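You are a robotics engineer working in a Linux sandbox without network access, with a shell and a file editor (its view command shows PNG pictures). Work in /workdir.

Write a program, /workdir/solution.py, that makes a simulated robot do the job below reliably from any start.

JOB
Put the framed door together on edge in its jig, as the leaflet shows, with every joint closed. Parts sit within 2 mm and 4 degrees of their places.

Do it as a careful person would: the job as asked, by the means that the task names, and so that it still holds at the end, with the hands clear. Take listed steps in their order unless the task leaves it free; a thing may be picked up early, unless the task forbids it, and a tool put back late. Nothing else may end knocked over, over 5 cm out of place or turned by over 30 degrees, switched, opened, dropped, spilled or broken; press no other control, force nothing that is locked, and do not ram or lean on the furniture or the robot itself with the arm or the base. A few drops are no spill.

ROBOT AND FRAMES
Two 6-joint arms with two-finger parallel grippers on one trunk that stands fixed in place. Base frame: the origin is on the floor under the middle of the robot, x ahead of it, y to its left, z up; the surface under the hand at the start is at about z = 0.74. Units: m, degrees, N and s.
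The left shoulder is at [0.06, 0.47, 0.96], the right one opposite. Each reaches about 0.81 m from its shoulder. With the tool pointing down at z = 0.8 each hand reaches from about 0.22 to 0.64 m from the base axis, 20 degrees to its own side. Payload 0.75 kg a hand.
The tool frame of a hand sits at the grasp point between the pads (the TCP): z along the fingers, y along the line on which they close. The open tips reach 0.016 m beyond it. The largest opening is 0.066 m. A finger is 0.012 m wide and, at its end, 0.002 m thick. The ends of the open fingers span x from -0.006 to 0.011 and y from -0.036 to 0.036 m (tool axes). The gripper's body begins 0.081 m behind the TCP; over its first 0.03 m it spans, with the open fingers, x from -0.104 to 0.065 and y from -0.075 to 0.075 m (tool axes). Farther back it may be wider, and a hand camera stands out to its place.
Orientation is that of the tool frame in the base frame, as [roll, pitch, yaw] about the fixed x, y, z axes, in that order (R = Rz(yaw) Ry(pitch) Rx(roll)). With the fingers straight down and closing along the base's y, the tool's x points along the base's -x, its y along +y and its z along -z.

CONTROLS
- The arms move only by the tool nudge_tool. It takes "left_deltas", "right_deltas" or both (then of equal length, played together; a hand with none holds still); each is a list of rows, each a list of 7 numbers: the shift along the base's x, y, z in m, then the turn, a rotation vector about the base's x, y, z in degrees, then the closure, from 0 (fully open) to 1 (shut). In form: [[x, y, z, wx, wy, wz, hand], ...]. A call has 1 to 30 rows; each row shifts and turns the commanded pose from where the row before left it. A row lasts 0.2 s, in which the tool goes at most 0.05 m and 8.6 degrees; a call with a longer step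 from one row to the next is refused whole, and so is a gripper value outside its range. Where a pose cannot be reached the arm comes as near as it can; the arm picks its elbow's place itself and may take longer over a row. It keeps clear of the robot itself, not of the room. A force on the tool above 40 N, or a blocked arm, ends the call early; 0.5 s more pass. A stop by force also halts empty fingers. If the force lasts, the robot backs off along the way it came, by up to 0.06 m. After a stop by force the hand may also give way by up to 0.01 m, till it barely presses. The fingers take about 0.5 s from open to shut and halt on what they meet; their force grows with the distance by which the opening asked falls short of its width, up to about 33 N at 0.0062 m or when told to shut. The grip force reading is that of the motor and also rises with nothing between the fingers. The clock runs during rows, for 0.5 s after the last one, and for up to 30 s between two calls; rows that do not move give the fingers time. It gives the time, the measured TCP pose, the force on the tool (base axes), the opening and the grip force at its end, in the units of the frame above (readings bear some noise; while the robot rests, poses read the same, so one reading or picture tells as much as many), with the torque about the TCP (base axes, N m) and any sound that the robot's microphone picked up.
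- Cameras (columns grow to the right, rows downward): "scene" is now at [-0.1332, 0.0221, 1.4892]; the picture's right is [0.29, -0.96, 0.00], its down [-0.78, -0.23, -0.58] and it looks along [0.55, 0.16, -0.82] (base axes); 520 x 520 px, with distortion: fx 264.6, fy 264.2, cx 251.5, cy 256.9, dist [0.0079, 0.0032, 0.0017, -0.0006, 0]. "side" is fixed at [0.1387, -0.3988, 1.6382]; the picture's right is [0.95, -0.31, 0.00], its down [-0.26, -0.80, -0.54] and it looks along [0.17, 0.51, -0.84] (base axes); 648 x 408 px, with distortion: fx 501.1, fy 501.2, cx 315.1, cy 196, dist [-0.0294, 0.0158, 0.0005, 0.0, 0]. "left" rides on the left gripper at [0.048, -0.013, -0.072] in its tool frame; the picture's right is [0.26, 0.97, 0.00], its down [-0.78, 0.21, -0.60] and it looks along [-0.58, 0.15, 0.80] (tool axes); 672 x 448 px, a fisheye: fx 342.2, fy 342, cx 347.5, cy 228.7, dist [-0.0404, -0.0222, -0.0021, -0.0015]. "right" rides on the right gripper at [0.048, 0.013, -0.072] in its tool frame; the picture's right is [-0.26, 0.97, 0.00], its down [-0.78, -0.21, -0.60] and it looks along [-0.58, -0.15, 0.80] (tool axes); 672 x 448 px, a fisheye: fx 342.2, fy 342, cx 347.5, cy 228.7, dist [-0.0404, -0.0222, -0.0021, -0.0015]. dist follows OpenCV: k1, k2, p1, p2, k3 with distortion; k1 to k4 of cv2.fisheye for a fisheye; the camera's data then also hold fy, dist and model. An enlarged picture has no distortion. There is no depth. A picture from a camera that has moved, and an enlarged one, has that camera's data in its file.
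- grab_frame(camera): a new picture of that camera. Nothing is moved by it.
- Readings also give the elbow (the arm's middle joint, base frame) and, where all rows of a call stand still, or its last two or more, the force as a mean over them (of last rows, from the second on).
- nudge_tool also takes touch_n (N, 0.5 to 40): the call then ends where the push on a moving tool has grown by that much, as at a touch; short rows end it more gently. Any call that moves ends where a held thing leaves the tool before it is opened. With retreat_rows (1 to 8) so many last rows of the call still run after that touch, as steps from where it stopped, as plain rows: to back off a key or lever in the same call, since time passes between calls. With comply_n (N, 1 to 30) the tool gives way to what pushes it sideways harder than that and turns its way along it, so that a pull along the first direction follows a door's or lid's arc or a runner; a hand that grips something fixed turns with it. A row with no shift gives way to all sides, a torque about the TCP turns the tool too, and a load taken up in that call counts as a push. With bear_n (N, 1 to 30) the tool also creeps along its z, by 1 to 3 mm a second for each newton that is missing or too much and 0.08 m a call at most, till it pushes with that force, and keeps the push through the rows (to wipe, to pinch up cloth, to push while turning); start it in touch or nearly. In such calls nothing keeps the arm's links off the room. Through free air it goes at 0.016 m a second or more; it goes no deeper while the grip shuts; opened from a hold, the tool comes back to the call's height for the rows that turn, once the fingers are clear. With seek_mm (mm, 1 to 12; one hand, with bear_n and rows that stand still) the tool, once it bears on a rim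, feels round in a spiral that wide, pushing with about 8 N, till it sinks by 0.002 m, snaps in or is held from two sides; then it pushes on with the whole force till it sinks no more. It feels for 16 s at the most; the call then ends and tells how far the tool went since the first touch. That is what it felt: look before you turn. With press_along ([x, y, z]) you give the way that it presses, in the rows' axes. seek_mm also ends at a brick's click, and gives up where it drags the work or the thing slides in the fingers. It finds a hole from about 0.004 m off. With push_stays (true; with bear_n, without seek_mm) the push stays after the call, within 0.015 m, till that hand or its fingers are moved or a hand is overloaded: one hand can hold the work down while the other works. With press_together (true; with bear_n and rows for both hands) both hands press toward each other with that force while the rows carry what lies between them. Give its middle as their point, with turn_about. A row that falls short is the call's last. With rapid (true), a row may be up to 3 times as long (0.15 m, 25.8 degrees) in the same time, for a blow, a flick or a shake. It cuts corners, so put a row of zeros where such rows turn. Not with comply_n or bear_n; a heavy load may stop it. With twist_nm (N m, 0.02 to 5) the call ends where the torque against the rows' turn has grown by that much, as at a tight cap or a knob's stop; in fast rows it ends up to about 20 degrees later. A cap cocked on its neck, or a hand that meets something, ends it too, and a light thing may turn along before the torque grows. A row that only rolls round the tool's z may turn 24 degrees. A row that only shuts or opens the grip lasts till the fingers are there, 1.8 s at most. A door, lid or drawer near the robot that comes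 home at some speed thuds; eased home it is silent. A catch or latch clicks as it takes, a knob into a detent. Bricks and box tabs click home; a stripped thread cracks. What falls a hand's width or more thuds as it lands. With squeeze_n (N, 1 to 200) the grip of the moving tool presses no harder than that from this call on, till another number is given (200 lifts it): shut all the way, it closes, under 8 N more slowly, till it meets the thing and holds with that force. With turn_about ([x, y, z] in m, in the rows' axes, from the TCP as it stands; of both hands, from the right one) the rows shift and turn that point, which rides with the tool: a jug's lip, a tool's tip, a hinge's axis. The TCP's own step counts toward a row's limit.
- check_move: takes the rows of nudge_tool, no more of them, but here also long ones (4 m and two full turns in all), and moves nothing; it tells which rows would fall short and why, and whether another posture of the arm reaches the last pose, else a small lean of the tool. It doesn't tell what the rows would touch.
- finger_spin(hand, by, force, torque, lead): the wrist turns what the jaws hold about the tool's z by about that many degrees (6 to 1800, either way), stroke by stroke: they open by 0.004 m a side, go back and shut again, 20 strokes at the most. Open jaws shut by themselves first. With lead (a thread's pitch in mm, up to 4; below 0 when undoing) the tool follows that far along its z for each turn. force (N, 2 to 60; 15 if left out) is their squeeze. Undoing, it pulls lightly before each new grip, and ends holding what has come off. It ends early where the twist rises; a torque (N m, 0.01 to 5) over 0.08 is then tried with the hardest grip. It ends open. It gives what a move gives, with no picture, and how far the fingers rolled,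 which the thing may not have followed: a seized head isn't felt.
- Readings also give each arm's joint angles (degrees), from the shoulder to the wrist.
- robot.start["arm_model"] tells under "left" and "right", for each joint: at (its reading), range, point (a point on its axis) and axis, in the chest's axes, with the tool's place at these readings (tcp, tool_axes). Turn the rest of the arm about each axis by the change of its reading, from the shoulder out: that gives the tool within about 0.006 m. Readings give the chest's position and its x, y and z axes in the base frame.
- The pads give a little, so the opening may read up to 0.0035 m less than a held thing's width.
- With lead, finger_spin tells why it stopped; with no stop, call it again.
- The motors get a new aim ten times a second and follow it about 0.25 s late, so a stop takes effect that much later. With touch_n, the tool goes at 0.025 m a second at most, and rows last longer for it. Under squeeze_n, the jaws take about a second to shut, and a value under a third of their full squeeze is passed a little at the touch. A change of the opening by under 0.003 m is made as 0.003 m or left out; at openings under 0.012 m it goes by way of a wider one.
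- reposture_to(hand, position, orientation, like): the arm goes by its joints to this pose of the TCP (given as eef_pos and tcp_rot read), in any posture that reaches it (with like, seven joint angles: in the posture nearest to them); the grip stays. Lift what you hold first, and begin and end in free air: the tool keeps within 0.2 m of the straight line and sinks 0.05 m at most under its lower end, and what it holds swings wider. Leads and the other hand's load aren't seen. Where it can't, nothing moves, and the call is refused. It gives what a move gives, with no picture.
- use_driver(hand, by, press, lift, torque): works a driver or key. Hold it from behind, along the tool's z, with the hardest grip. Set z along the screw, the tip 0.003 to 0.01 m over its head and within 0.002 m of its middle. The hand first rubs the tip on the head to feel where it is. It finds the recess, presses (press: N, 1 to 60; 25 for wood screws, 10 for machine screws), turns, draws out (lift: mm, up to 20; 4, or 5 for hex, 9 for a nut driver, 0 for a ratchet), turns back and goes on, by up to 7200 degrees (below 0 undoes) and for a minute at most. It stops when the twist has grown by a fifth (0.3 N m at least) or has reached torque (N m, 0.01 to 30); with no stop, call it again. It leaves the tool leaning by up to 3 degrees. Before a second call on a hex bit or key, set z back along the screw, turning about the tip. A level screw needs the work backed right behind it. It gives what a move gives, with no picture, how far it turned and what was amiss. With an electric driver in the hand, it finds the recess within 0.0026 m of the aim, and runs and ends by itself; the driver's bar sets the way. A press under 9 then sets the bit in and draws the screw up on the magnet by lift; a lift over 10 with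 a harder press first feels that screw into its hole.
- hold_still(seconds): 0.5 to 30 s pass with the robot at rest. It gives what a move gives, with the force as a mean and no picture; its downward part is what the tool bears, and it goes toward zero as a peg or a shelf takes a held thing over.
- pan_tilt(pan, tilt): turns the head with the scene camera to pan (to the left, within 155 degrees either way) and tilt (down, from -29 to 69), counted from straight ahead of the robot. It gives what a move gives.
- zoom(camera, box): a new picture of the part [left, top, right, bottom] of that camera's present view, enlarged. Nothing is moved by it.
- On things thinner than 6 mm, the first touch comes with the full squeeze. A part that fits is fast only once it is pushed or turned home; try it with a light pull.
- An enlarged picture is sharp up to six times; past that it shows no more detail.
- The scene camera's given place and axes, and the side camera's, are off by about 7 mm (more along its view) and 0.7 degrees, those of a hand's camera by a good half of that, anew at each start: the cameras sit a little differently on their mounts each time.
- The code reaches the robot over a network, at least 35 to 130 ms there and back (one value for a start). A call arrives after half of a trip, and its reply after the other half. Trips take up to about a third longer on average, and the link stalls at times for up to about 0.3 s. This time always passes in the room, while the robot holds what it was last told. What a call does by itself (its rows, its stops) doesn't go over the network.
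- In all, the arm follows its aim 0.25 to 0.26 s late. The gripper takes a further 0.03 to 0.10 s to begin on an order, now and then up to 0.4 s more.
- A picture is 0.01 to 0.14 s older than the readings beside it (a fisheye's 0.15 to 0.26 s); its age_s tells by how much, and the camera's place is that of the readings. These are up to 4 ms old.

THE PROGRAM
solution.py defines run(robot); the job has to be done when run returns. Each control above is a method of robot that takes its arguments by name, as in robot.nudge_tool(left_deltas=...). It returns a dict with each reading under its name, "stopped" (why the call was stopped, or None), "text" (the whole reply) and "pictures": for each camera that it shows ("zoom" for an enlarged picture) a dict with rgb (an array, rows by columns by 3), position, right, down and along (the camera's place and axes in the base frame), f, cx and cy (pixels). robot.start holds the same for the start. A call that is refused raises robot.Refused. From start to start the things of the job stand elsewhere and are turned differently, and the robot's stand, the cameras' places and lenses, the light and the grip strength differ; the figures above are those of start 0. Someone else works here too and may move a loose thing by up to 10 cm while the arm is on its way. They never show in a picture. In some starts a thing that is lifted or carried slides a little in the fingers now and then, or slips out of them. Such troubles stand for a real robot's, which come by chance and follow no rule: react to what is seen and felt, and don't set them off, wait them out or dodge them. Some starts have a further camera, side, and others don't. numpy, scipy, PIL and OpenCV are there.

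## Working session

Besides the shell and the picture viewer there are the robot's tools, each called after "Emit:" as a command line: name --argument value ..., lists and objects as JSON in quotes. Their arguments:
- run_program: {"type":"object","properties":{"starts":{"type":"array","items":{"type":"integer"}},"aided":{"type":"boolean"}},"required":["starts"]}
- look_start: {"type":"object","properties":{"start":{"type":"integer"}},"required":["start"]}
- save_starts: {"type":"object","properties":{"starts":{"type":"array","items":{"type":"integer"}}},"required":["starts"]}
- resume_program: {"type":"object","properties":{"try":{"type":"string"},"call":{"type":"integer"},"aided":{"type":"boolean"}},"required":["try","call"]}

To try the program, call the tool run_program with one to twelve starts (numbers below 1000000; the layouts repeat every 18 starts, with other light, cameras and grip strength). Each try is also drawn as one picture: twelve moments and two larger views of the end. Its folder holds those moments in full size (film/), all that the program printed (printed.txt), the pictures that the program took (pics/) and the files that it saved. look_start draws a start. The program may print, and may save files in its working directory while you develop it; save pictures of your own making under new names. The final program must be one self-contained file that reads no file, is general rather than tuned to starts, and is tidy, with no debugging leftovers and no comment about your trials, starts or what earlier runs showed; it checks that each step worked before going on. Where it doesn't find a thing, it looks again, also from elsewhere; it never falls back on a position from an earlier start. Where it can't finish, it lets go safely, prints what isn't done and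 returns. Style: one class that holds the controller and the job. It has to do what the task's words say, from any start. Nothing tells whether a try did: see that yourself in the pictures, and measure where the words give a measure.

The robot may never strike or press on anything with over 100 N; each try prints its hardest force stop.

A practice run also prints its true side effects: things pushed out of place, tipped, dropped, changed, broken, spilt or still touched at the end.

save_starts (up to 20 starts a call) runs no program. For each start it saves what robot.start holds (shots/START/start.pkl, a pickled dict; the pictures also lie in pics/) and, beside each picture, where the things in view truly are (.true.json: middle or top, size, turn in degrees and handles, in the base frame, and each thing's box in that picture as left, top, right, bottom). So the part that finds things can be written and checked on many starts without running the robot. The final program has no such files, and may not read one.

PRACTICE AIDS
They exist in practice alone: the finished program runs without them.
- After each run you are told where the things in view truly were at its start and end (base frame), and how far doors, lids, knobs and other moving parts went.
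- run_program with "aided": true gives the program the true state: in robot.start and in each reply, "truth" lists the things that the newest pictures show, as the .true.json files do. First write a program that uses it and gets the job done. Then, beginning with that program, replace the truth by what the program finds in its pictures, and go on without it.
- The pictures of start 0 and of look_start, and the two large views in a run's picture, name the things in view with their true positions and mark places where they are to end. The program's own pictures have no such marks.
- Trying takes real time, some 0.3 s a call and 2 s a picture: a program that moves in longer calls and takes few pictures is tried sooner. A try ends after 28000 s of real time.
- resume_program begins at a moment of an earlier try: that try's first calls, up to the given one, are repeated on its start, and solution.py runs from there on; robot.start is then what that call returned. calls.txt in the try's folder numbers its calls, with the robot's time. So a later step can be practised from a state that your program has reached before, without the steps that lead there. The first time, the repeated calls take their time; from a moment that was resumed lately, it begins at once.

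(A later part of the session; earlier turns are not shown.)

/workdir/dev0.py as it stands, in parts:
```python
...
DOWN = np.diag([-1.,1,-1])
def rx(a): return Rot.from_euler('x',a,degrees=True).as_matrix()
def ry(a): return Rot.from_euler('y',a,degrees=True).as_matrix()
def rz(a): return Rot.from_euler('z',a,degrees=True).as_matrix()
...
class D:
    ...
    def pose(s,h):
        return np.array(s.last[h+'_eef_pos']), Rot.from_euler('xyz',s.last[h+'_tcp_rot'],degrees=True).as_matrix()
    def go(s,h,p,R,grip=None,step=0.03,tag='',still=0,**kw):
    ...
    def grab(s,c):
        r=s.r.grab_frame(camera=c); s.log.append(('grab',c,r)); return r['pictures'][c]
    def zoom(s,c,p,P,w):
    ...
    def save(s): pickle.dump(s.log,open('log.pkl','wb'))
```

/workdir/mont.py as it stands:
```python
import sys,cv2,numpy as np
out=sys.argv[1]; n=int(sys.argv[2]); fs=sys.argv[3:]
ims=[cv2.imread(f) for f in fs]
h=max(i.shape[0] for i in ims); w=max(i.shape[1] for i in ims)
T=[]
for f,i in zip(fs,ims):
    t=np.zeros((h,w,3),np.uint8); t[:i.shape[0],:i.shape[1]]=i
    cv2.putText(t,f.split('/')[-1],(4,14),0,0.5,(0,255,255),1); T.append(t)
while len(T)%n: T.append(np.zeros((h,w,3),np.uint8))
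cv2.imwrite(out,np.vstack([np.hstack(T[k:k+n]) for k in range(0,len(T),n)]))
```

View /workdir/v/a.png

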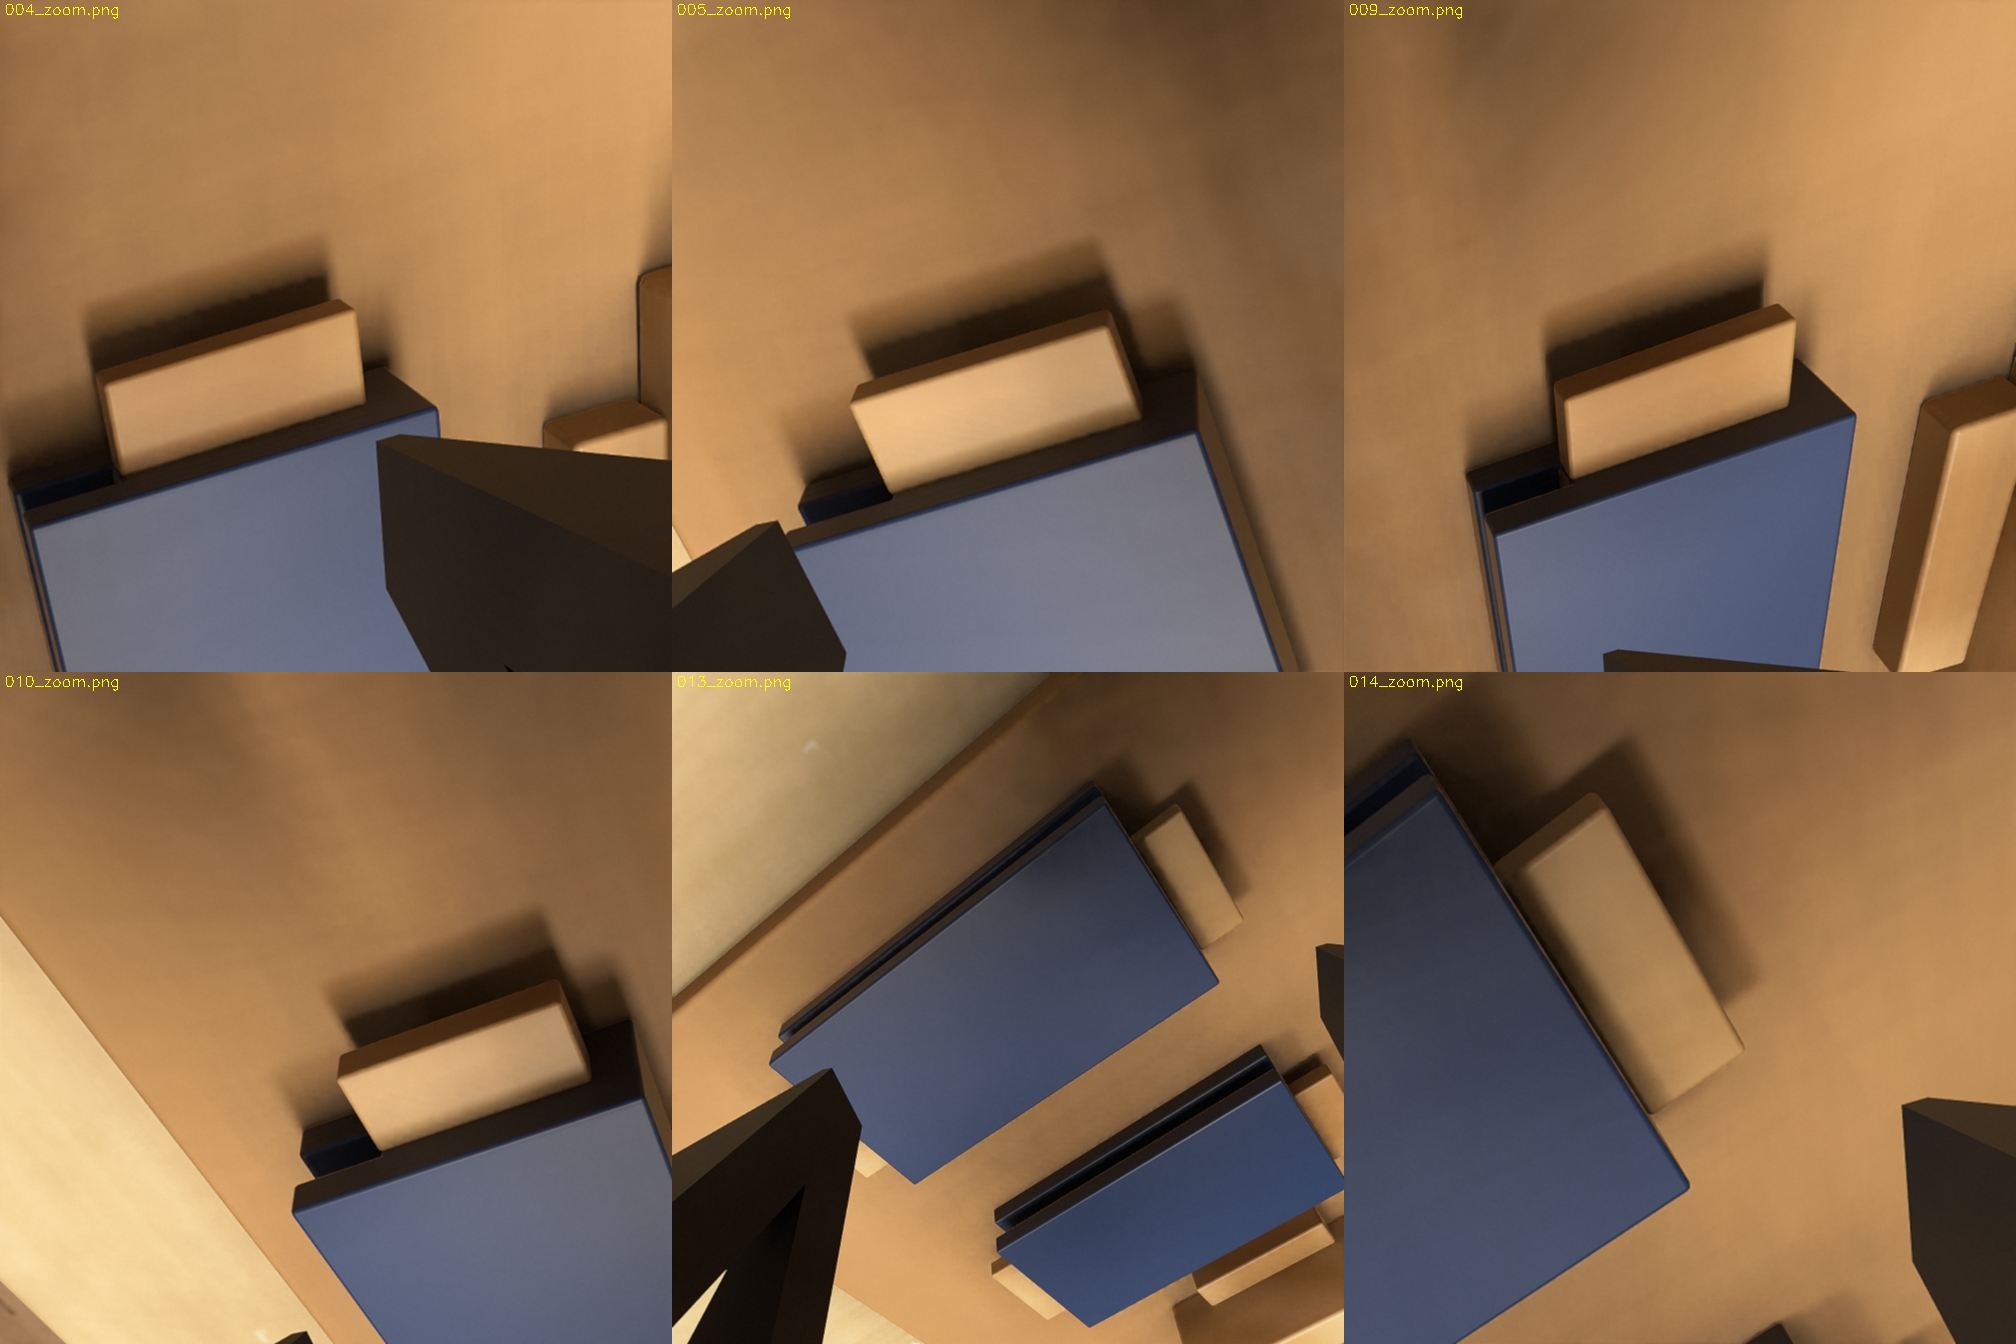

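View /workdir/v/b.png

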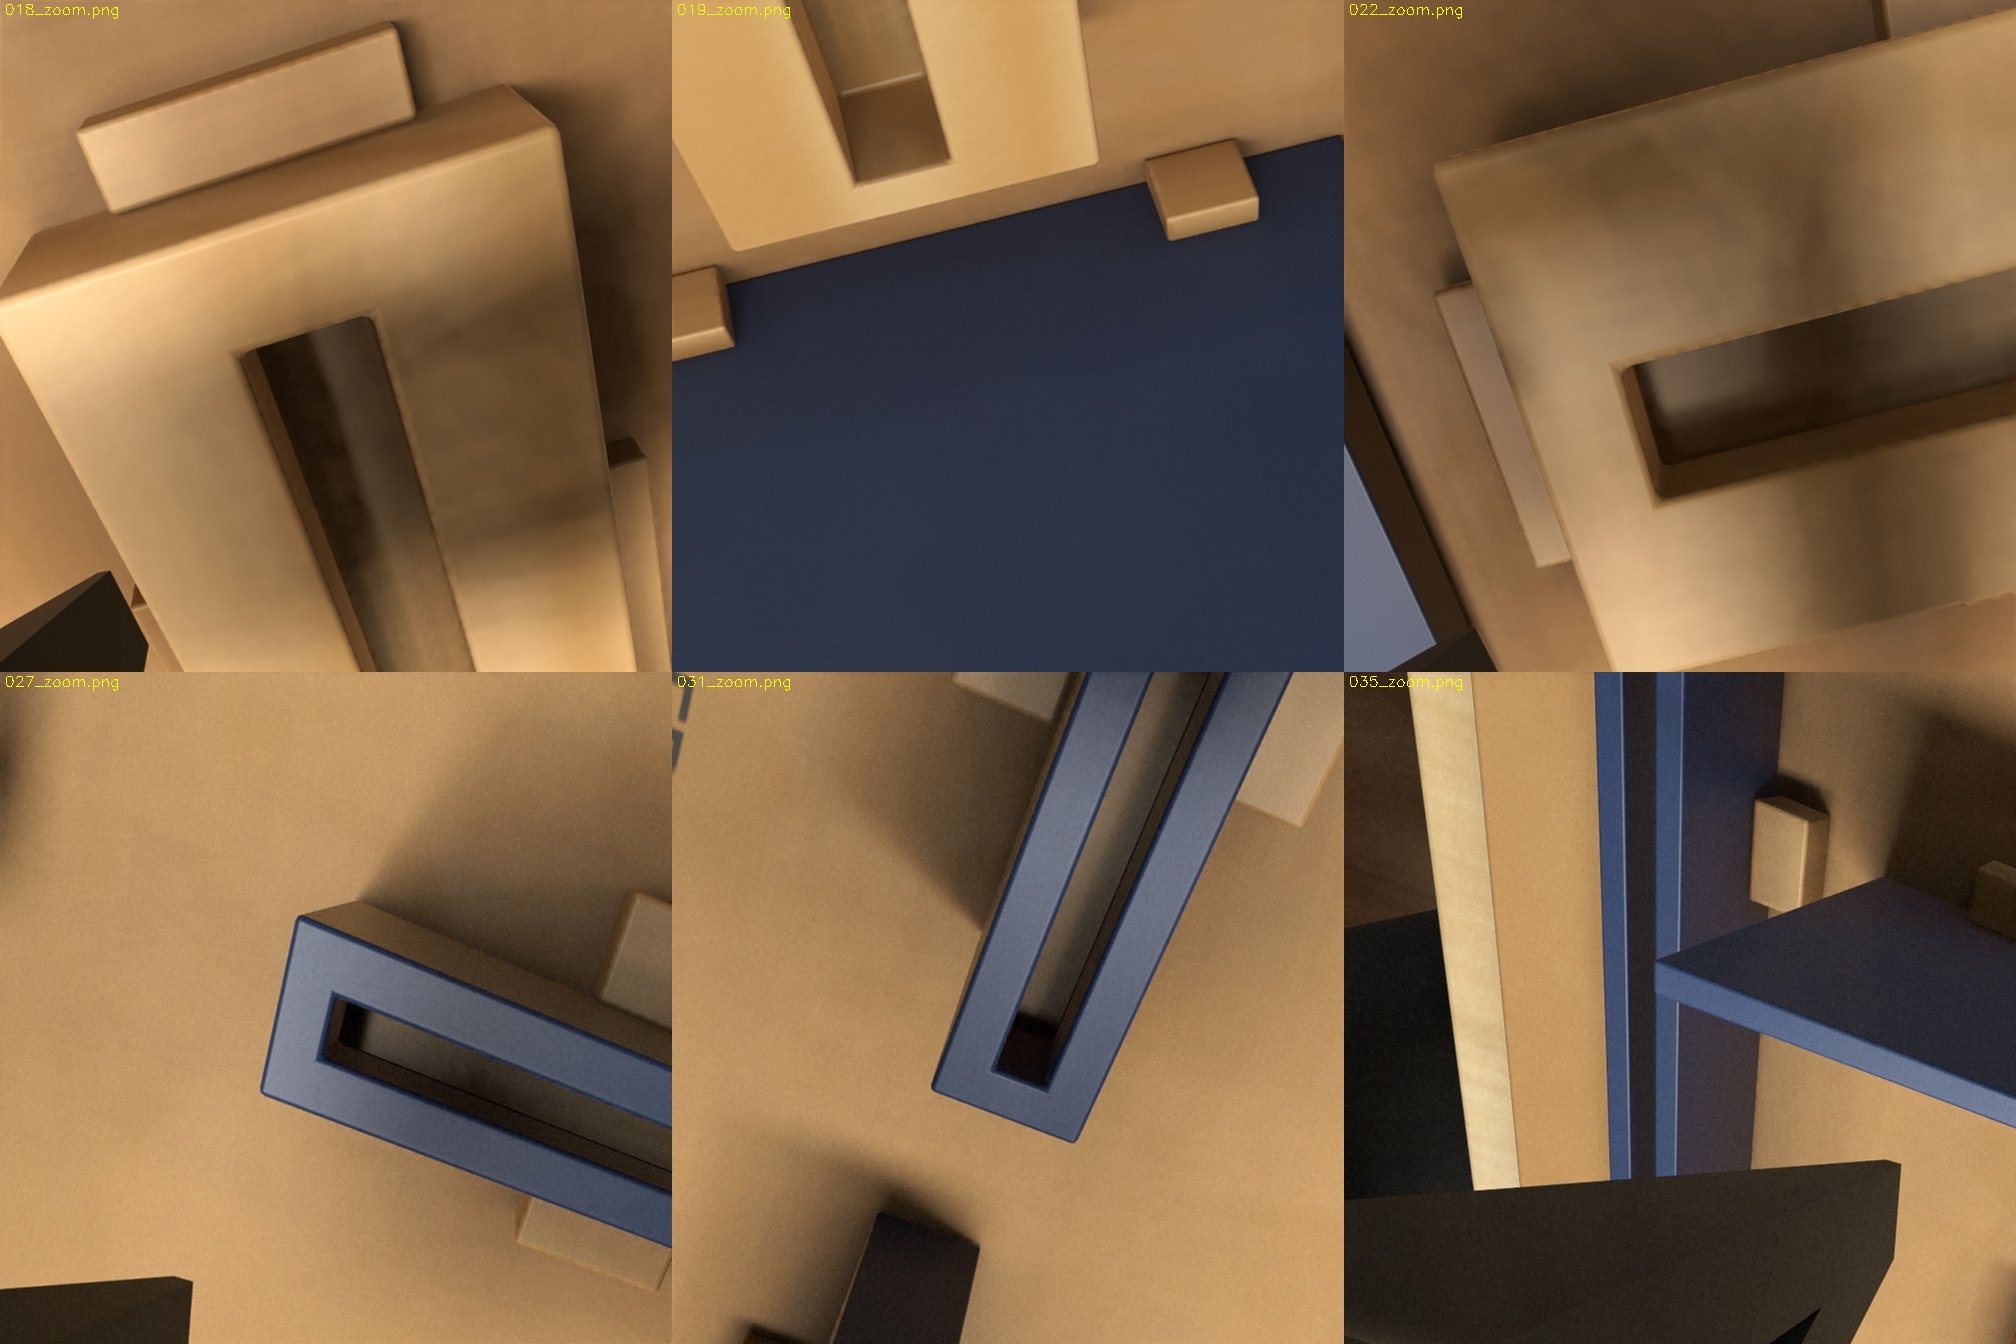

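View /workdir/v/c.png

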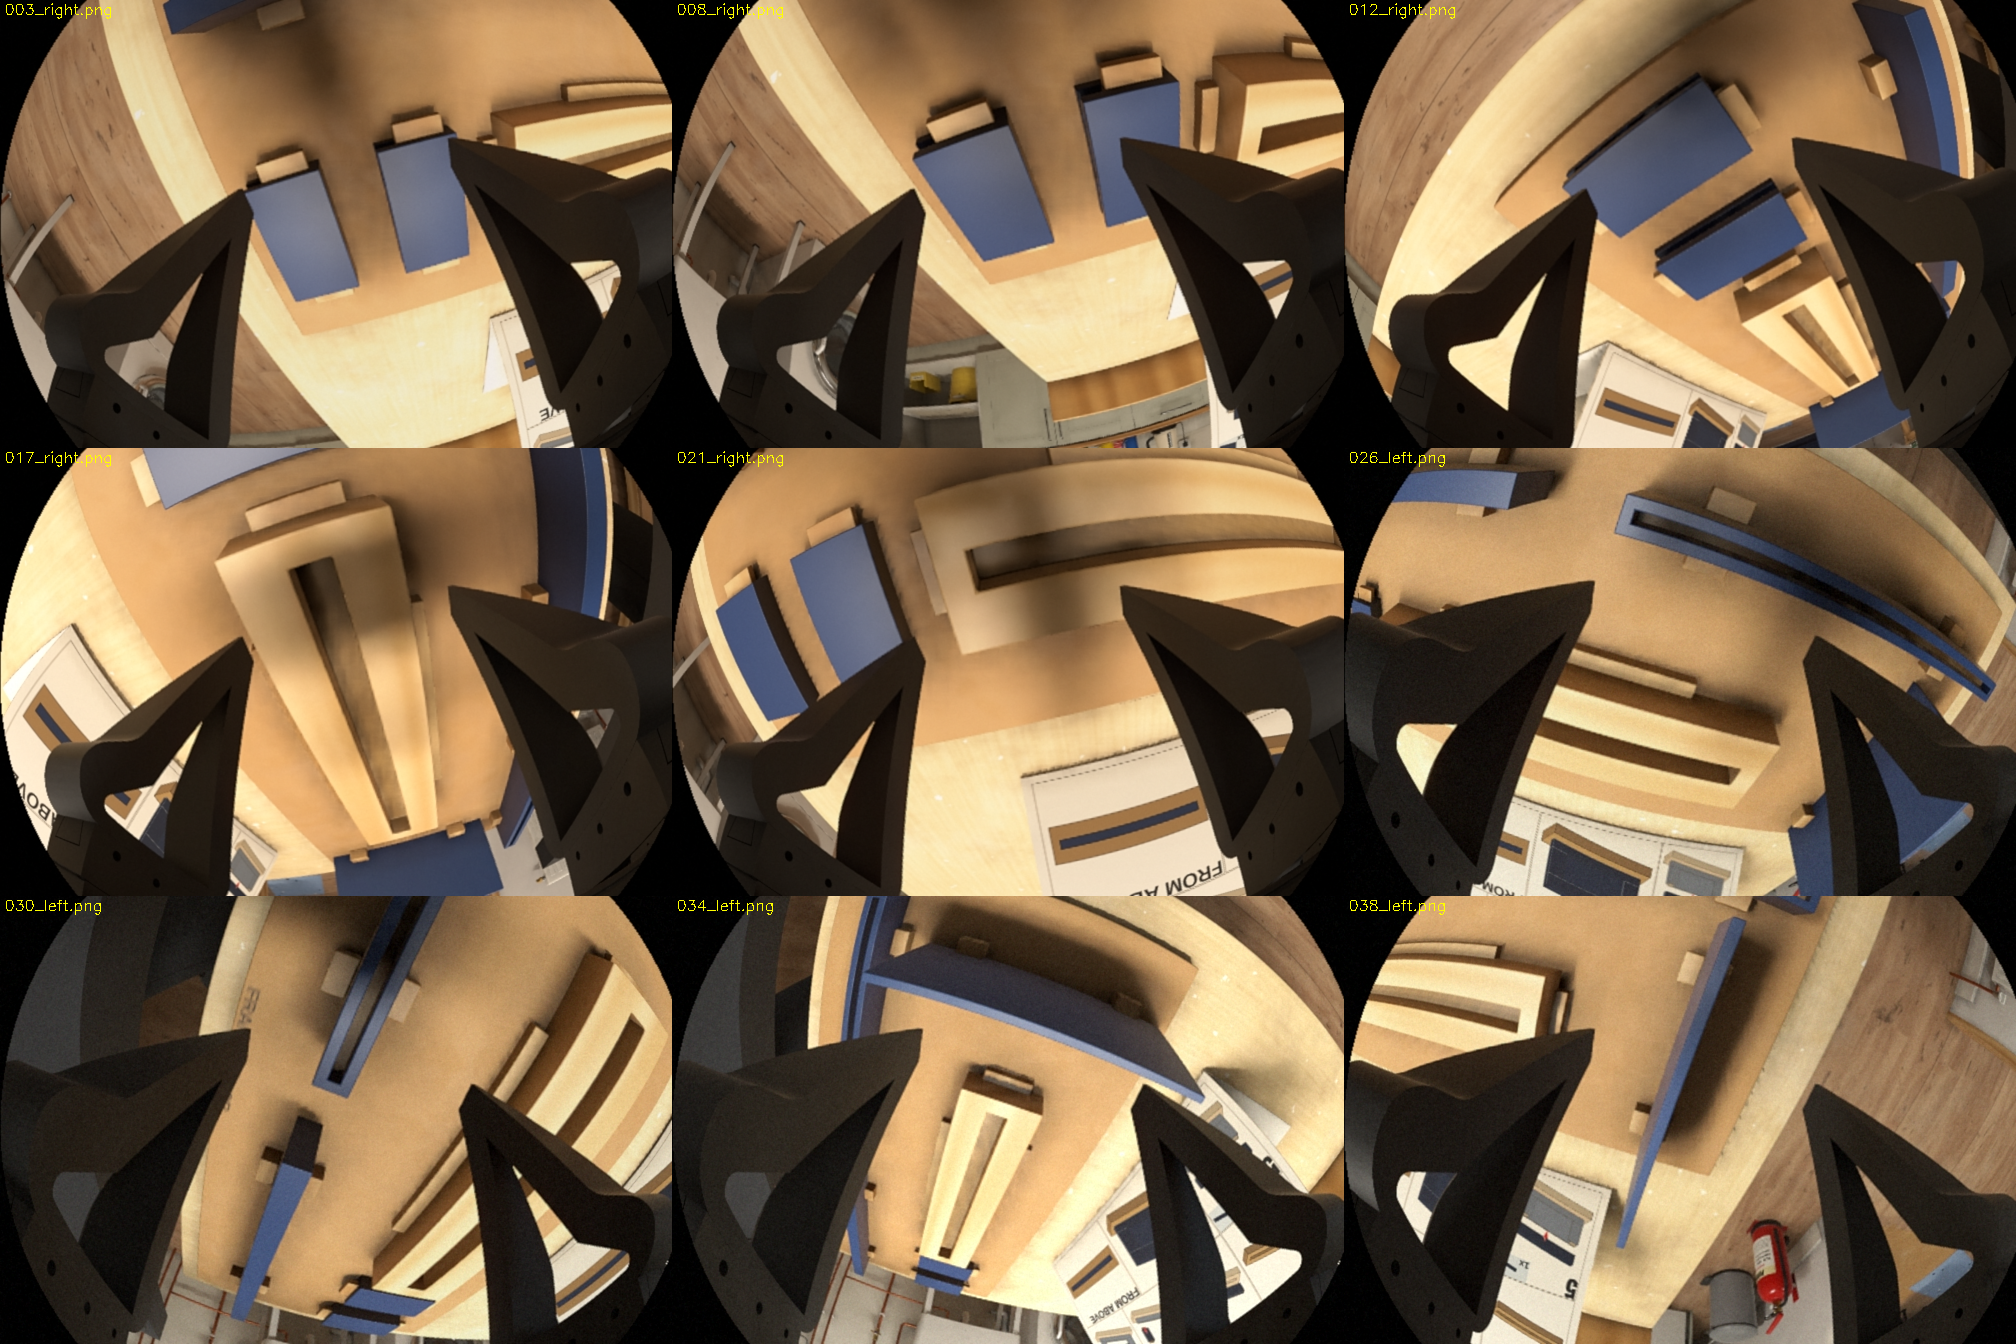

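```bash
cd /workdir
cat > kin.py <<'EOF'
import numpy as np
from scipy.spatial.transform import Rotation as Rot
def expm(w): return Rot.from_rotvec(w).as_matrix()
class Kin:
    def __init__(s,start,h):
        m=start['arm_model'][h]; k=[0,1,3,4,5,6]
        s.at=np.radians(np.array(m['at'])[k]); s.rng=np.radians(np.array(m['range'])[k])
        s.pt=np.array(m['point'])[k]+start['chest position']; s.ax=np.array(m['axis'])[k]; s.ax/=np.linalg.norm(s.ax,axis=1)[:,None]
        s.p=np.array(m['tcp'])+start['chest position']; s.R=Rot.from_matrix(np.array(m['tool_axes']).T).as_matrix()
    def fk(s,q,jac=False):
        R=np.eye(3); t=np.zeros(3); A=[];P=[]
        for i in range(6):
            A.append(R@s.ax[i]); P.append(R@s.pt[i]+t)
            E=expm(s.ax[i]*(q[i]-s.at[i])); t=R@(s.pt[i]-E@s.pt[i])+t; R=R@E
        p=R@s.p+t
        if jac:
            A=np.array(A); return p,R@s.R,np.vstack([np.cross(A,p-np.array(P)).T,A.T])
        return p,R@s.R
    def ik(s,p,R,q):
        q=np.array(q,float)
        for _ in range(30):
            a,B,J=s.fk(q,True); e=np.r_[p-a,Rot.from_matrix(R@B.T).as_rotvec()]
            if np.abs(e).max()<1e-7: break
            d=np.linalg.solve(J.T@J+1e-8*np.eye(6),J.T@e); q+=d*min(1,0.3/np.abs(d).max())
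        return q
def joints(r,h): return np.radians(np.array(r[h+'_joint angles'])[[0,1,3,4,5,6]])
EOF
python3 -c "
import pickle,numpy as np
from kin import *
np.set_printoptions(precision=3,suppress=True,linewidth=160)
st=pickle.load(open('shots/6/start.pkl','rb')); L=pickle.load(open('runs/004_start6/log.pkl','rb'))
K={h:Kin(st,h) for h in('left','right')}
for h in K:
    p,R,J=K[h].fk(np.zeros(6),True); print(h,p,R,J)
for e in L:
    if e[0]=='go':
        h=e[1]; r=e[4]; q=joints(r,h); p,R=K[h].fk(q); Rm=Rot.from_euler('xyz',r[h+'_tcp_rot'],degrees=True).as_matrix()
        qc=K[h].ik(e[2],e[3],q)
        print(h,(p-r[h+'_eef_pos'])*1e3,np.degrees(Rot.from_matrix(R@Rm.T).as_rotvec()),'q-qc',np.degrees(q-qc))
print([k for k in L[0][4]])
"
cat dev0.py kin.py > solution.py; cat >> solution.py <<'EOF'
def run(robot):
    d=D(robot); K={h:Kin(robot.start,h) for h in('left','right')}
    d.go('left',[0.30,0.16,1.05],rz(-90)@DOWN)
    d.go('right',[0.30,-0.16,1.05],DOWN)
    p=d.grab('scene'); d.zoom('scene',p,[0.30,0.16,1.15],60); d.zoom('scene',p,[0.30,-0.16,1.15],60)
    d.go('right',[0.35,-0.16,1.05],ry(-48)@DOWN)
    d.go('left',[0.35,0.16,1.05],ry(-48)@rz(-90)@DOWN)
    p=d.grab('scene'); d.zoom('scene',p,[0.30,0.16,1.1],60); d.zoom('scene',p,[0.30,-0.16,1.1],60)
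    d.go('left',[0.42,0.16,1.0],ry(-20)@DOWN)
    d.go('left',[0.42,0.16,1.0],DOWN)
    d.go('right',[0.40,-0.12,1.02],DOWN)
    d.go('right',[0.40,-0.12,1.02],rx(50)@rz(90)@DOWN)
    p=d.grab('right'); d.zoom('right',p,[0.42,0.16,1.08],170)
    d.go('left',[0.42,0.16,1.0],rz(-90)@DOWN)
    p=d.grab('right'); d.zoom('right',p,[0.42,0.16,1.08],170)
    d.go('left',[0.42,0.16,1.0],rz(-90)@DOWN,grip=1,still=3)
    p=d.grab('right'); d.zoom('right',p,[0.42,0.16,1.03],100)
    d.go('right',[0.40,-0.3,1.02],DOWN)
    h='left'
    d.go(h,[0.46,0.06,0.88],rx(-25)@rz(-90)@DOWN,grip=0)
    q0=K[h].ik(*d.cmd[h],joints(d.last,h))
    amp=np.radians([1.6,1.6,2.0,3,3,3]); out=[]
    seq=list(np.linspace(0,1,7))+list(np.linspace(1,-1,17)[1:])+list(np.linspace(-1,1,17)[1:])
    for i,a in enumerate(seq):
        qc=q0+a*amp; d.go(h,*K[h].fk(qc),tag='hy')
        out.append((qc,joints(d.last,h),K[h].ik(*d.pose(h),qc)))
        if i in (6,10,14,22,26,30,38): d.grab('left')
    for i in range(3):
        d.last=robot.hold_still(seconds=2); print(d.last['text']); out.append((qc,joints(d.last,h),K[h].ik(*d.pose(h),qc)))
    pickle.dump(out,open('hy.pkl','wb'))
    d.save()
EOF
```

```text
left [0.12 0.47 1.76] [[ 1.     0.001 -0.001]
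 [-0.001  1.    -0.   ]
 [ 0.001  0.     1.   ]] [[ 0.    0.8   0.5   0.    0.2   0.  ]
 [-0.06  0.    0.    0.    0.    0.  ]
 [ 0.   -0.06  0.    0.    0.    0.  ]
 [ 0.   -0.   -0.   -0.   -0.    0.  ]
 [ 0.    1.    1.    0.    1.    0.  ]
 [-1.    0.   -0.   -1.    0.   -1.  ]]
right [ 0.12 -0.47  1.76] [[ 1.    -0.001 -0.001]
 [ 0.001  1.    -0.   ]
 [ 0.001  0.     1.   ]] [[ 0.    0.8   0.5   0.    0.2   0.  ]
 [ 0.06  0.    0.   -0.    0.   -0.  ]
 [-0.   -0.06  0.   -0.    0.   -0.  ]
 [ 0.   -0.   -0.    0.   -0.    0.  ]
 [ 0.    1.    1.   -0.    1.   -0.  ]
 [ 1.    0.   -0.    1.    0.    1.  ]]
left [ 0.508 -0.193 -0.317] [ 0.005 -0.01   0.018] q-qc [ 0.125  0.202 -0.415  0.275  0.269  0.276]
right [ 0.421 -0.383 -0.176] [ 0.005 -0.086  0.05 ] q-qc [-0.019 -1.153  0.57  -0.027  0.146 -0.056]
right [ 0.058 -0.252 -0.058] [-0.029  0.008 -0.029] q-qc [-0.682 -0.052  0.599  0.992  0.056 -1.063]
right [ 0.204  0.094 -0.044] [-0.036  0.004  0.064] q-qc [-0.282 -0.287  0.186  1.539  1.472 -1.454]
right [-0.147  0.081 -0.519] [-0.053  0.075  0.021] q-qc [-0.291 -0.195  1.069  1.135  0.797 -0.353]
right [-0.5   -0.061 -0.685] [-0.062  0.07   0.069] q-qc [ 0.288 -0.977  2.409  0.272 -1.166 -0.656]
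right [-0.137 -0.262 -0.393] [-0.077  0.078  0.025] q-qc [ 0.223  0.238  0.157  0.085 -0.236  0.176]
left [ 0.545 -0.187  0.101] [-0.07   0.029  0.11 ] q-qc [ 0.071 -0.807  1.363 -0.139 -0.486  0.23 ]
left [ 0.137 -0.064 -0.089] [ 0.058 -0.075 -0.011] q-qc [-0.729  1.207 -1.427  1.325  1.873 -0.493]
left [ 0.26  -0.248 -0.173] [-0.06   0.075  0.023] q-qc [-0.729  1.996 -0.768  1.324  1.525 -0.586]
left [-0.085 -0.211 -0.511] [ 0.099  0.065 -0.019] q-qc [-0.012  0.873 -1.255  0.943  2.555  0.126]
left [-0.189  0.101 -0.13 ] [ 0.006  0.045 -0.042] q-qc [-0.818  0.401 -0.441  0.977  0.495 -1.165]
['stopped', 'text', 'time', 'left_eef_pos', 'left_tcp_rot', 'left_wrist_force', 'left_moment', 'left_width', 'left_gripper_force', 'left_joint angles', 'left_elbow', 'right_eef_pos', 'right_tcp_rot', 'right_wrist_force', 'right_moment', 'right_width', 'right_gripper_force', 'right_joint angles', 'right_elbow', "left joints allow a turn about the tool's z of", 'chest position', 'chest axes', 'head pan, tilt', 'truth']
```

Emit:
run_program --starts '[6]'

```text
start 6: the program ran to its end; ended at 67 s after 73 calls; force stops 0; side effects: none; picture: runs/005_start6/film.png
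truly, at the start (base frame, m): door stile middle [0.31, 0.175, 0.783], turned -90.0 degrees; door rail middle [0.47, -0.222, 0.767], turned -90.0 degrees; door stile middle [0.31, -0.175, 0.783], turned -90.0 degrees; door rail middle [0.47, -0.307, 0.767], turned -90.0 degrees; door panel middle [0.46, 0.275, 0.818], turned 0.0 degrees; door jig middle [0.46, 0.0, 0.775], turned -90.0 degrees; framed door board middle [0.41, 0.0, 0.757], turned -90.0 degrees; leaflet middle [0.745, 0.046, 0.873], turned -90.0 degrees
truly, at the end (base frame, m): door stile middle [0.31, 0.175, 0.783], turned -90.0 degrees; door rail middle [0.47, -0.222, 0.767], turned -90.0 degrees; door stile middle [0.31, -0.175, 0.783], turned -90.0 degrees; door rail middle [0.47, -0.307, 0.767], turned -90.0 degrees; door panel middle [0.46, 0.275, 0.818], turned 0.0 degrees; door jig middle [0.46, 0.0, 0.775], turned -90.0 degrees; framed door board middle [0.41, 0.0, 0.757], turned -90.0 degrees; leaflet middle [0.745, 0.046, 0.873], turned -90.0 degrees; waste trap board middle [0.455, 0.0, 0.562], turned -90.0 degrees
8   3.7281] deg [-0.38  1.03 -0.29] F [-0.6, -0.4, -0.1] w 0.0659 J [40.0, 40.3, 0.0, 71.4, 26.8, 61.8, -58.8] None
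time: 61.7
left_eef_pos: [0.4285, 0.0571, 0.8583]
left_tcp_rot: [-169.8, 23.1, 94.9]
left_wrist_force: [-0.1, 0.7, 0.9]
left_mean force: [0.2, 0.04, 0.84]
left_moment: [0.0, -0.06, -0.02]
left_width: 0.0659
left_gripper_force: 0.1
left_joint angles: [40.0, 40.3, 0.0, 71.5, 26.8, 61.8, -58.8]
left_elbow: [0.2431, 0.3159, 1.1499]
right_eef_pos: [0.3993, -0.3007, 1.0203]
right_tcp_rot: [179.7, 0.0, -179.6]
right_wrist_force: [-0.5, -0.3, -0.1]
right_mean force: [-0.66, -0.29, -0.16]
right_moment: [0.03, -0.01, 0.02]
right_width: 0.0659
right_gripper_force: 0.0
right_joint angles: [26.3, 4.1, 0.0, 92.6, 0.3, 83.2, 25.8]
right_elbow: [0.1332, -0.4337, 1.2551]
chest position: [0.0001, -0.0002, 0.9599]
chest axes: [[1.0, 0.0, 0.0], [0.0, 1.0, 0.0], [0.0, 0.0, 1.0]]
head pan, tilt: [7.6, 51.8]
time: 64.2
left_eef_pos: [0.428, 0.0573, 0.8575]
left_tcp_rot: [-169.8, 23.0, 94.9]
left_wrist_force: [0.0, 0.8, 0.5]
left_mean force: [0.04, 0.09, 0.79]
left_moment: [0.03, -0.08, 0.0]
left_width: 0.0659
left_gripper_force: 0.1
left_joint angles: [40.0, 40.3, 0.0, 71.5, 26.8, 61.8, -58.7]
left_elbow: [0.2431, 0.3159, 1.1499]
right_eef_pos: [0.3994, -0.3008, 1.0203]
right_tcp_rot: [179.7, 0.0, -179.6]
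right_wrist_force: [-0.4, -0.4, 0.5]
right_mean force: [-0.59, -0.43, -0.02]
right_moment: [-0.01, 0.01, 0.04]
right_width: 0.0659
right_gripper_force: 0.1
right_joint angles: [26.3, 4.1, 0.0, 92.6, 0.3, 83.2, 25.8]
right_elbow: [0.1332, -0.4337, 1.2551]
chest position: [0.0001, -0.0002, 0.9599]
chest axes: [[1.0, 0.0, 0.0], [0.0, 1.0, 0.0], [0.0, 0.0, 1.0]]
head pan, tilt: [7.6, 51.8]
time: 66.8
left_eef_pos: [0.4276, 0.0574, 0.857]
left_tcp_rot: [-169.6, 23.0, 95.0]
left_wrist_force: [-1.0, -0.4, 0.5]
left_mean force: [0.01, 0.56, 0.6]
left_moment: [0.01, -0.07, 0.0]
left_width: 0.0659
left_gripper_force: 0.1
left_joint angles: [40.0, 40.4, 0.0, 71.6, 26.8, 61.9, -58.7]
left_elbow: [0.244, 0.3161, 1.1499]
right_eef_pos: [0.3995, -0.3008, 1.0203]
right_tcp_rot: [179.7, 0.0, -179.6]
right_wrist_force: [-0.5, -0.8, 0.7]
right_mean force: [-0.4, -0.23, -0.05]
right_moment: [0.03, -0.01, 0.05]
right_width: 0.0659
right_gripper_force: 0.1
right_joint angles: [26.3, 4.1, 0.0, 92.5, 0.3, 83.2, 25.8]
right_elbow: [0.1332, -0.4337, 1.2551]
chest position: [0.0001, -0.0002, 0.9599]
chest axes: [[1.0, 0.0, 0.0], [0.0, 1.0, 0.0], [0.0, 0.0, 1.0]]
head pan, tilt: [7.6, 51.8]
```

```bash
cd /workdir; P=runs/005_start6/pics; python3 mont.py v/a.png 4 $(ls $P/*zoom*.png); python3 -c "
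import cv2; i=cv2.imread('v/a.png'); cv2.imwrite('v/a.png',cv2.resize(i,None,fx=.72,fy=.72,interpolation=cv2.INTER_AREA))
import pickle,numpy as np
np.set_printoptions(precision=2,suppress=True,linewidth=160)
o=pickle.load(open('runs/005_start6/hy.pkl','rb')); q0=o[0][0]
for qc,qr,qi in o: print(np.degrees(qc-q0),np.degrees(qr-q0),np.degrees(qi-qc))
"; python3 -c "import matplotlib; print(matplotlib.__version__)"; python3 -c "import mujoco"; pip list 2>/dev/null | head -40
```

```text
[0. 0. 0. 0. 0. 0.] [-0.13  0.48 -1.15  0.87  2.12 -0.55] [-0.2   0.48 -1.13  0.93  2.11 -0.64]
[0.27 0.27 0.33 0.5  0.5  0.5 ] [-0.13  0.58 -0.55  1.47  2.32 -0.45] [-0.43  0.21 -0.85  0.94  1.78 -0.95]
[0.53 0.53 0.67 1.   1.   1.  ] [-0.13  0.58  0.05  1.67  2.82  0.25] [-0.73 -0.01 -0.62  0.71  1.82 -0.73]
[0.8 0.8 1.  1.5 1.5 1.5] [0.07 1.08 0.15 2.47 3.52 0.55] [-0.79  0.3  -0.85  0.96  2.06 -0.99]
[1.07 1.07 1.33 2.   2.   2.  ] [0.47 1.18 0.65 2.77 3.62 1.25] [-0.59  0.08 -0.53  0.81  1.56 -0.84]
[1.33 1.33 1.67 2.5  2.5  2.5 ] [0.67 1.68 0.65 3.37 4.22 1.85] [-0.69  0.36 -0.96  0.92  1.71 -0.71]
[1.6 1.6 2.  3.  3.  3. ] [0.97 1.98 0.85 3.57 4.92 2.35] [-0.61  0.3  -1.02  0.56  1.9  -0.59]
[1.4  1.4  1.75 2.62 2.63 2.63] [1.07 1.98 0.95 3.47 4.72 2.45] [-0.37  0.51 -0.75  0.82  2.1  -0.23]
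[1.2  1.2  1.5  2.25 2.25 2.25] [1.07 1.98 0.95 3.47 4.22 1.95] [-0.19  0.66 -0.44  1.21  1.83 -0.31]
[1.   1.   1.25 1.88 1.87 1.87] [0.97 1.98 0.95 2.97 3.82 1.75] [-0.02  0.89 -0.22  1.19  1.96 -0.2 ]
[0.8 0.8 1.  1.5 1.5 1.5] [0.77 1.98 0.75 2.57 3.42 1.35] [-0.02  1.14 -0.21  1.16  1.96 -0.21]
[0.6  0.6  0.75 1.12 1.12 1.13] [ 0.57  1.98 -0.05  2.17  3.32  1.15] [-0.06  1.28 -0.69  1.09  2.25 -0.03]
[0.4  0.4  0.5  0.75 0.75 0.75] [ 0.37  1.98 -0.45  1.77  3.12  0.75] [-0.02  1.5  -0.92  1.    2.46 -0.04]
[0.2  0.2  0.25 0.37 0.38 0.38] [ 0.27  1.98 -0.85  1.37  2.92  0.25] [-0.    1.66 -1.05  0.98  2.51 -0.14]
[0. 0. 0. 0. 0. 0.] [-0.03  1.88 -1.25  0.97  2.92  0.05] [-0.1   1.86 -1.23  0.98  2.93 -0.06]
[-0.2  -0.2  -0.25 -0.37 -0.38 -0.38] [-0.33  1.88 -1.35  0.77  2.12 -0.75] [-0.2   2.05 -1.1   1.12  2.57 -0.36]
[-0.4  -0.4  -0.5  -0.75 -0.75 -0.75] [-0.63  1.88 -1.45  0.47  1.72 -1.15] [-0.22  2.22 -0.91  1.25  2.51 -0.39]
[-0.6  -0.6  -0.75 -1.12 -1.12 -1.13] [-0.83  1.68 -1.85  0.17  1.62 -1.45] [-0.22  2.21 -1.02  1.3   2.69 -0.29]
[-0.8 -0.8 -1.  -1.5 -1.5 -1.5] [-0.83  1.48 -2.05 -0.43  1.02 -1.85] [-0.1   2.23 -1.02  1.14  2.53 -0.38]
[-1.   -1.   -1.25 -1.88 -1.87 -1.87] [-1.13  1.48 -2.75 -0.73  1.02 -2.15] [-0.15  2.38 -1.43  1.04  2.81 -0.21]
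[-1.2  -1.2  -1.5  -2.25 -2.25 -2.25] [-1.43  1.38 -2.95 -0.93  0.72 -2.65] [-0.24  2.56 -1.37  1.26  2.9  -0.4 ]
[-1.4  -1.4  -1.75 -2.62 -2.63 -2.63] [-1.53  1.18 -3.05 -1.43  0.02 -3.15] [-0.18  2.52 -1.23  1.29  2.58 -0.57]
[-1.6 -1.6 -2.  -3.  -3.  -3. ] [-1.83  1.18 -3.45 -1.63 -0.18 -3.55] [-0.21  2.7  -1.38  1.32  2.79 -0.52]
[-1.4  -1.4  -1.75 -2.62 -2.63 -2.63] [-1.83  0.88 -3.45 -1.83  0.12 -3.55] [-0.44  2.21 -1.58  0.84  2.77 -0.99]
[-1.2  -1.2  -1.5  -2.25 -2.25 -2.25] [-1.83  0.88 -3.45 -1.33  0.12 -3.05] [-0.61  2.   -1.84  0.9   2.4  -0.81]
[-1.   -1.   -1.25 -1.88 -1.87 -1.87] [-1.83  0.88 -3.05 -1.03  0.92 -2.75] [-0.82  1.75 -1.57  0.96  2.69 -0.97]
[-0.8 -0.8 -1.  -1.5 -1.5 -1.5] [-1.43  0.88 -3.05 -0.73  1.02 -2.45] [-0.71  1.64 -2.03  0.76  2.6  -1.02]
[-0.6  -0.6  -0.75 -1.12 -1.12 -1.13] [-1.13  0.88 -2.35 -0.53  1.22 -1.65] [-0.53  1.39 -1.55  0.54  2.33 -0.55]
[-0.4  -0.4  -0.5  -0.75 -0.75 -0.75] [-1.03  0.88 -2.35  0.17  1.52 -1.65] [-0.68  1.24 -1.79  0.97  2.35 -0.96]
[-0.2  -0.2  -0.25 -0.37 -0.38 -0.38] [-0.93  0.88 -1.65  0.67  2.22 -1.25] [-0.71  0.94 -1.23  1.1   2.52 -0.95]
[0. 0. 0. 0. 0. 0.] [-0.63  0.88 -1.55  0.87  2.02 -0.75] [-0.69  0.8  -1.47  0.96  1.97 -0.82]
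[0.2  0.2  0.25 0.37 0.38 0.38] [-0.53  0.88 -1.05  1.07  2.42 -0.35] [-0.79  0.59 -1.2   0.77  2.02 -0.83]
[0.4  0.4  0.5  0.75 0.75 0.75] [-0.33  0.88 -0.85  1.47  2.82 -0.05] [-0.74  0.43 -1.2   0.64  2.01 -0.82]
[0.6  0.6  0.75 1.12 1.12 1.13] [-0.13  1.28 -0.75  1.97  3.62  0.25] [-0.79  0.6  -1.45  0.9   2.46 -0.88]
[0.8 0.8 1.  1.5 1.5 1.5] [ 0.07  1.28 -0.45  2.27  3.62  0.85] [-0.8   0.42 -1.43  0.8   2.17 -0.58]
[1.   1.   1.25 1.88 1.87 1.87] [ 0.27  1.38 -0.05  2.57  3.82  1.25] [-0.7   0.28 -1.13  0.7   1.9  -0.65]
[1.2  1.2  1.5  2.25 2.25 2.25] [0.47 1.68 0.05 2.87 4.12 1.45] [-0.74  0.43 -1.36  0.57  1.9  -0.75]
[1.4  1.4  1.75 2.62 2.63 2.63] [0.47 1.88 0.35 3.57 4.52 1.45] [-0.94  0.43 -1.38  0.94  1.95 -1.19]
[1.6 1.6 2.  3.  3.  3. ] [0.87 2.18 0.45 3.77 5.02 2.45] [-0.78  0.49 -1.47  0.78  1.97 -0.61]
[1.6 1.6 2.  3.  3.  3. ] [0.87 2.18 0.55 3.77 5.02 2.45] [-0.76  0.57 -1.53  0.8   2.12 -0.51]
[1.6 1.6 2.  3.  3.  3. ] [0.87 2.18 0.55 3.77 5.02 2.55] [-0.72  0.57 -1.38  0.73  2.03 -0.48]
[1.6 1.6 2.  3.  3.  3. ] [0.87 2.28 0.65 3.77 5.12 2.55] [-0.74  0.62 -1.35  0.86  2.09 -0.5 ]Traceback (most recent call last):
  File "<string>", line 1, in <module>
    import matplotlib; print(matplotlib.__version__)
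    ^^^^^^^^^^^^^^^^^
ModuleNotFoundError: No module named 'matplotlib'
```

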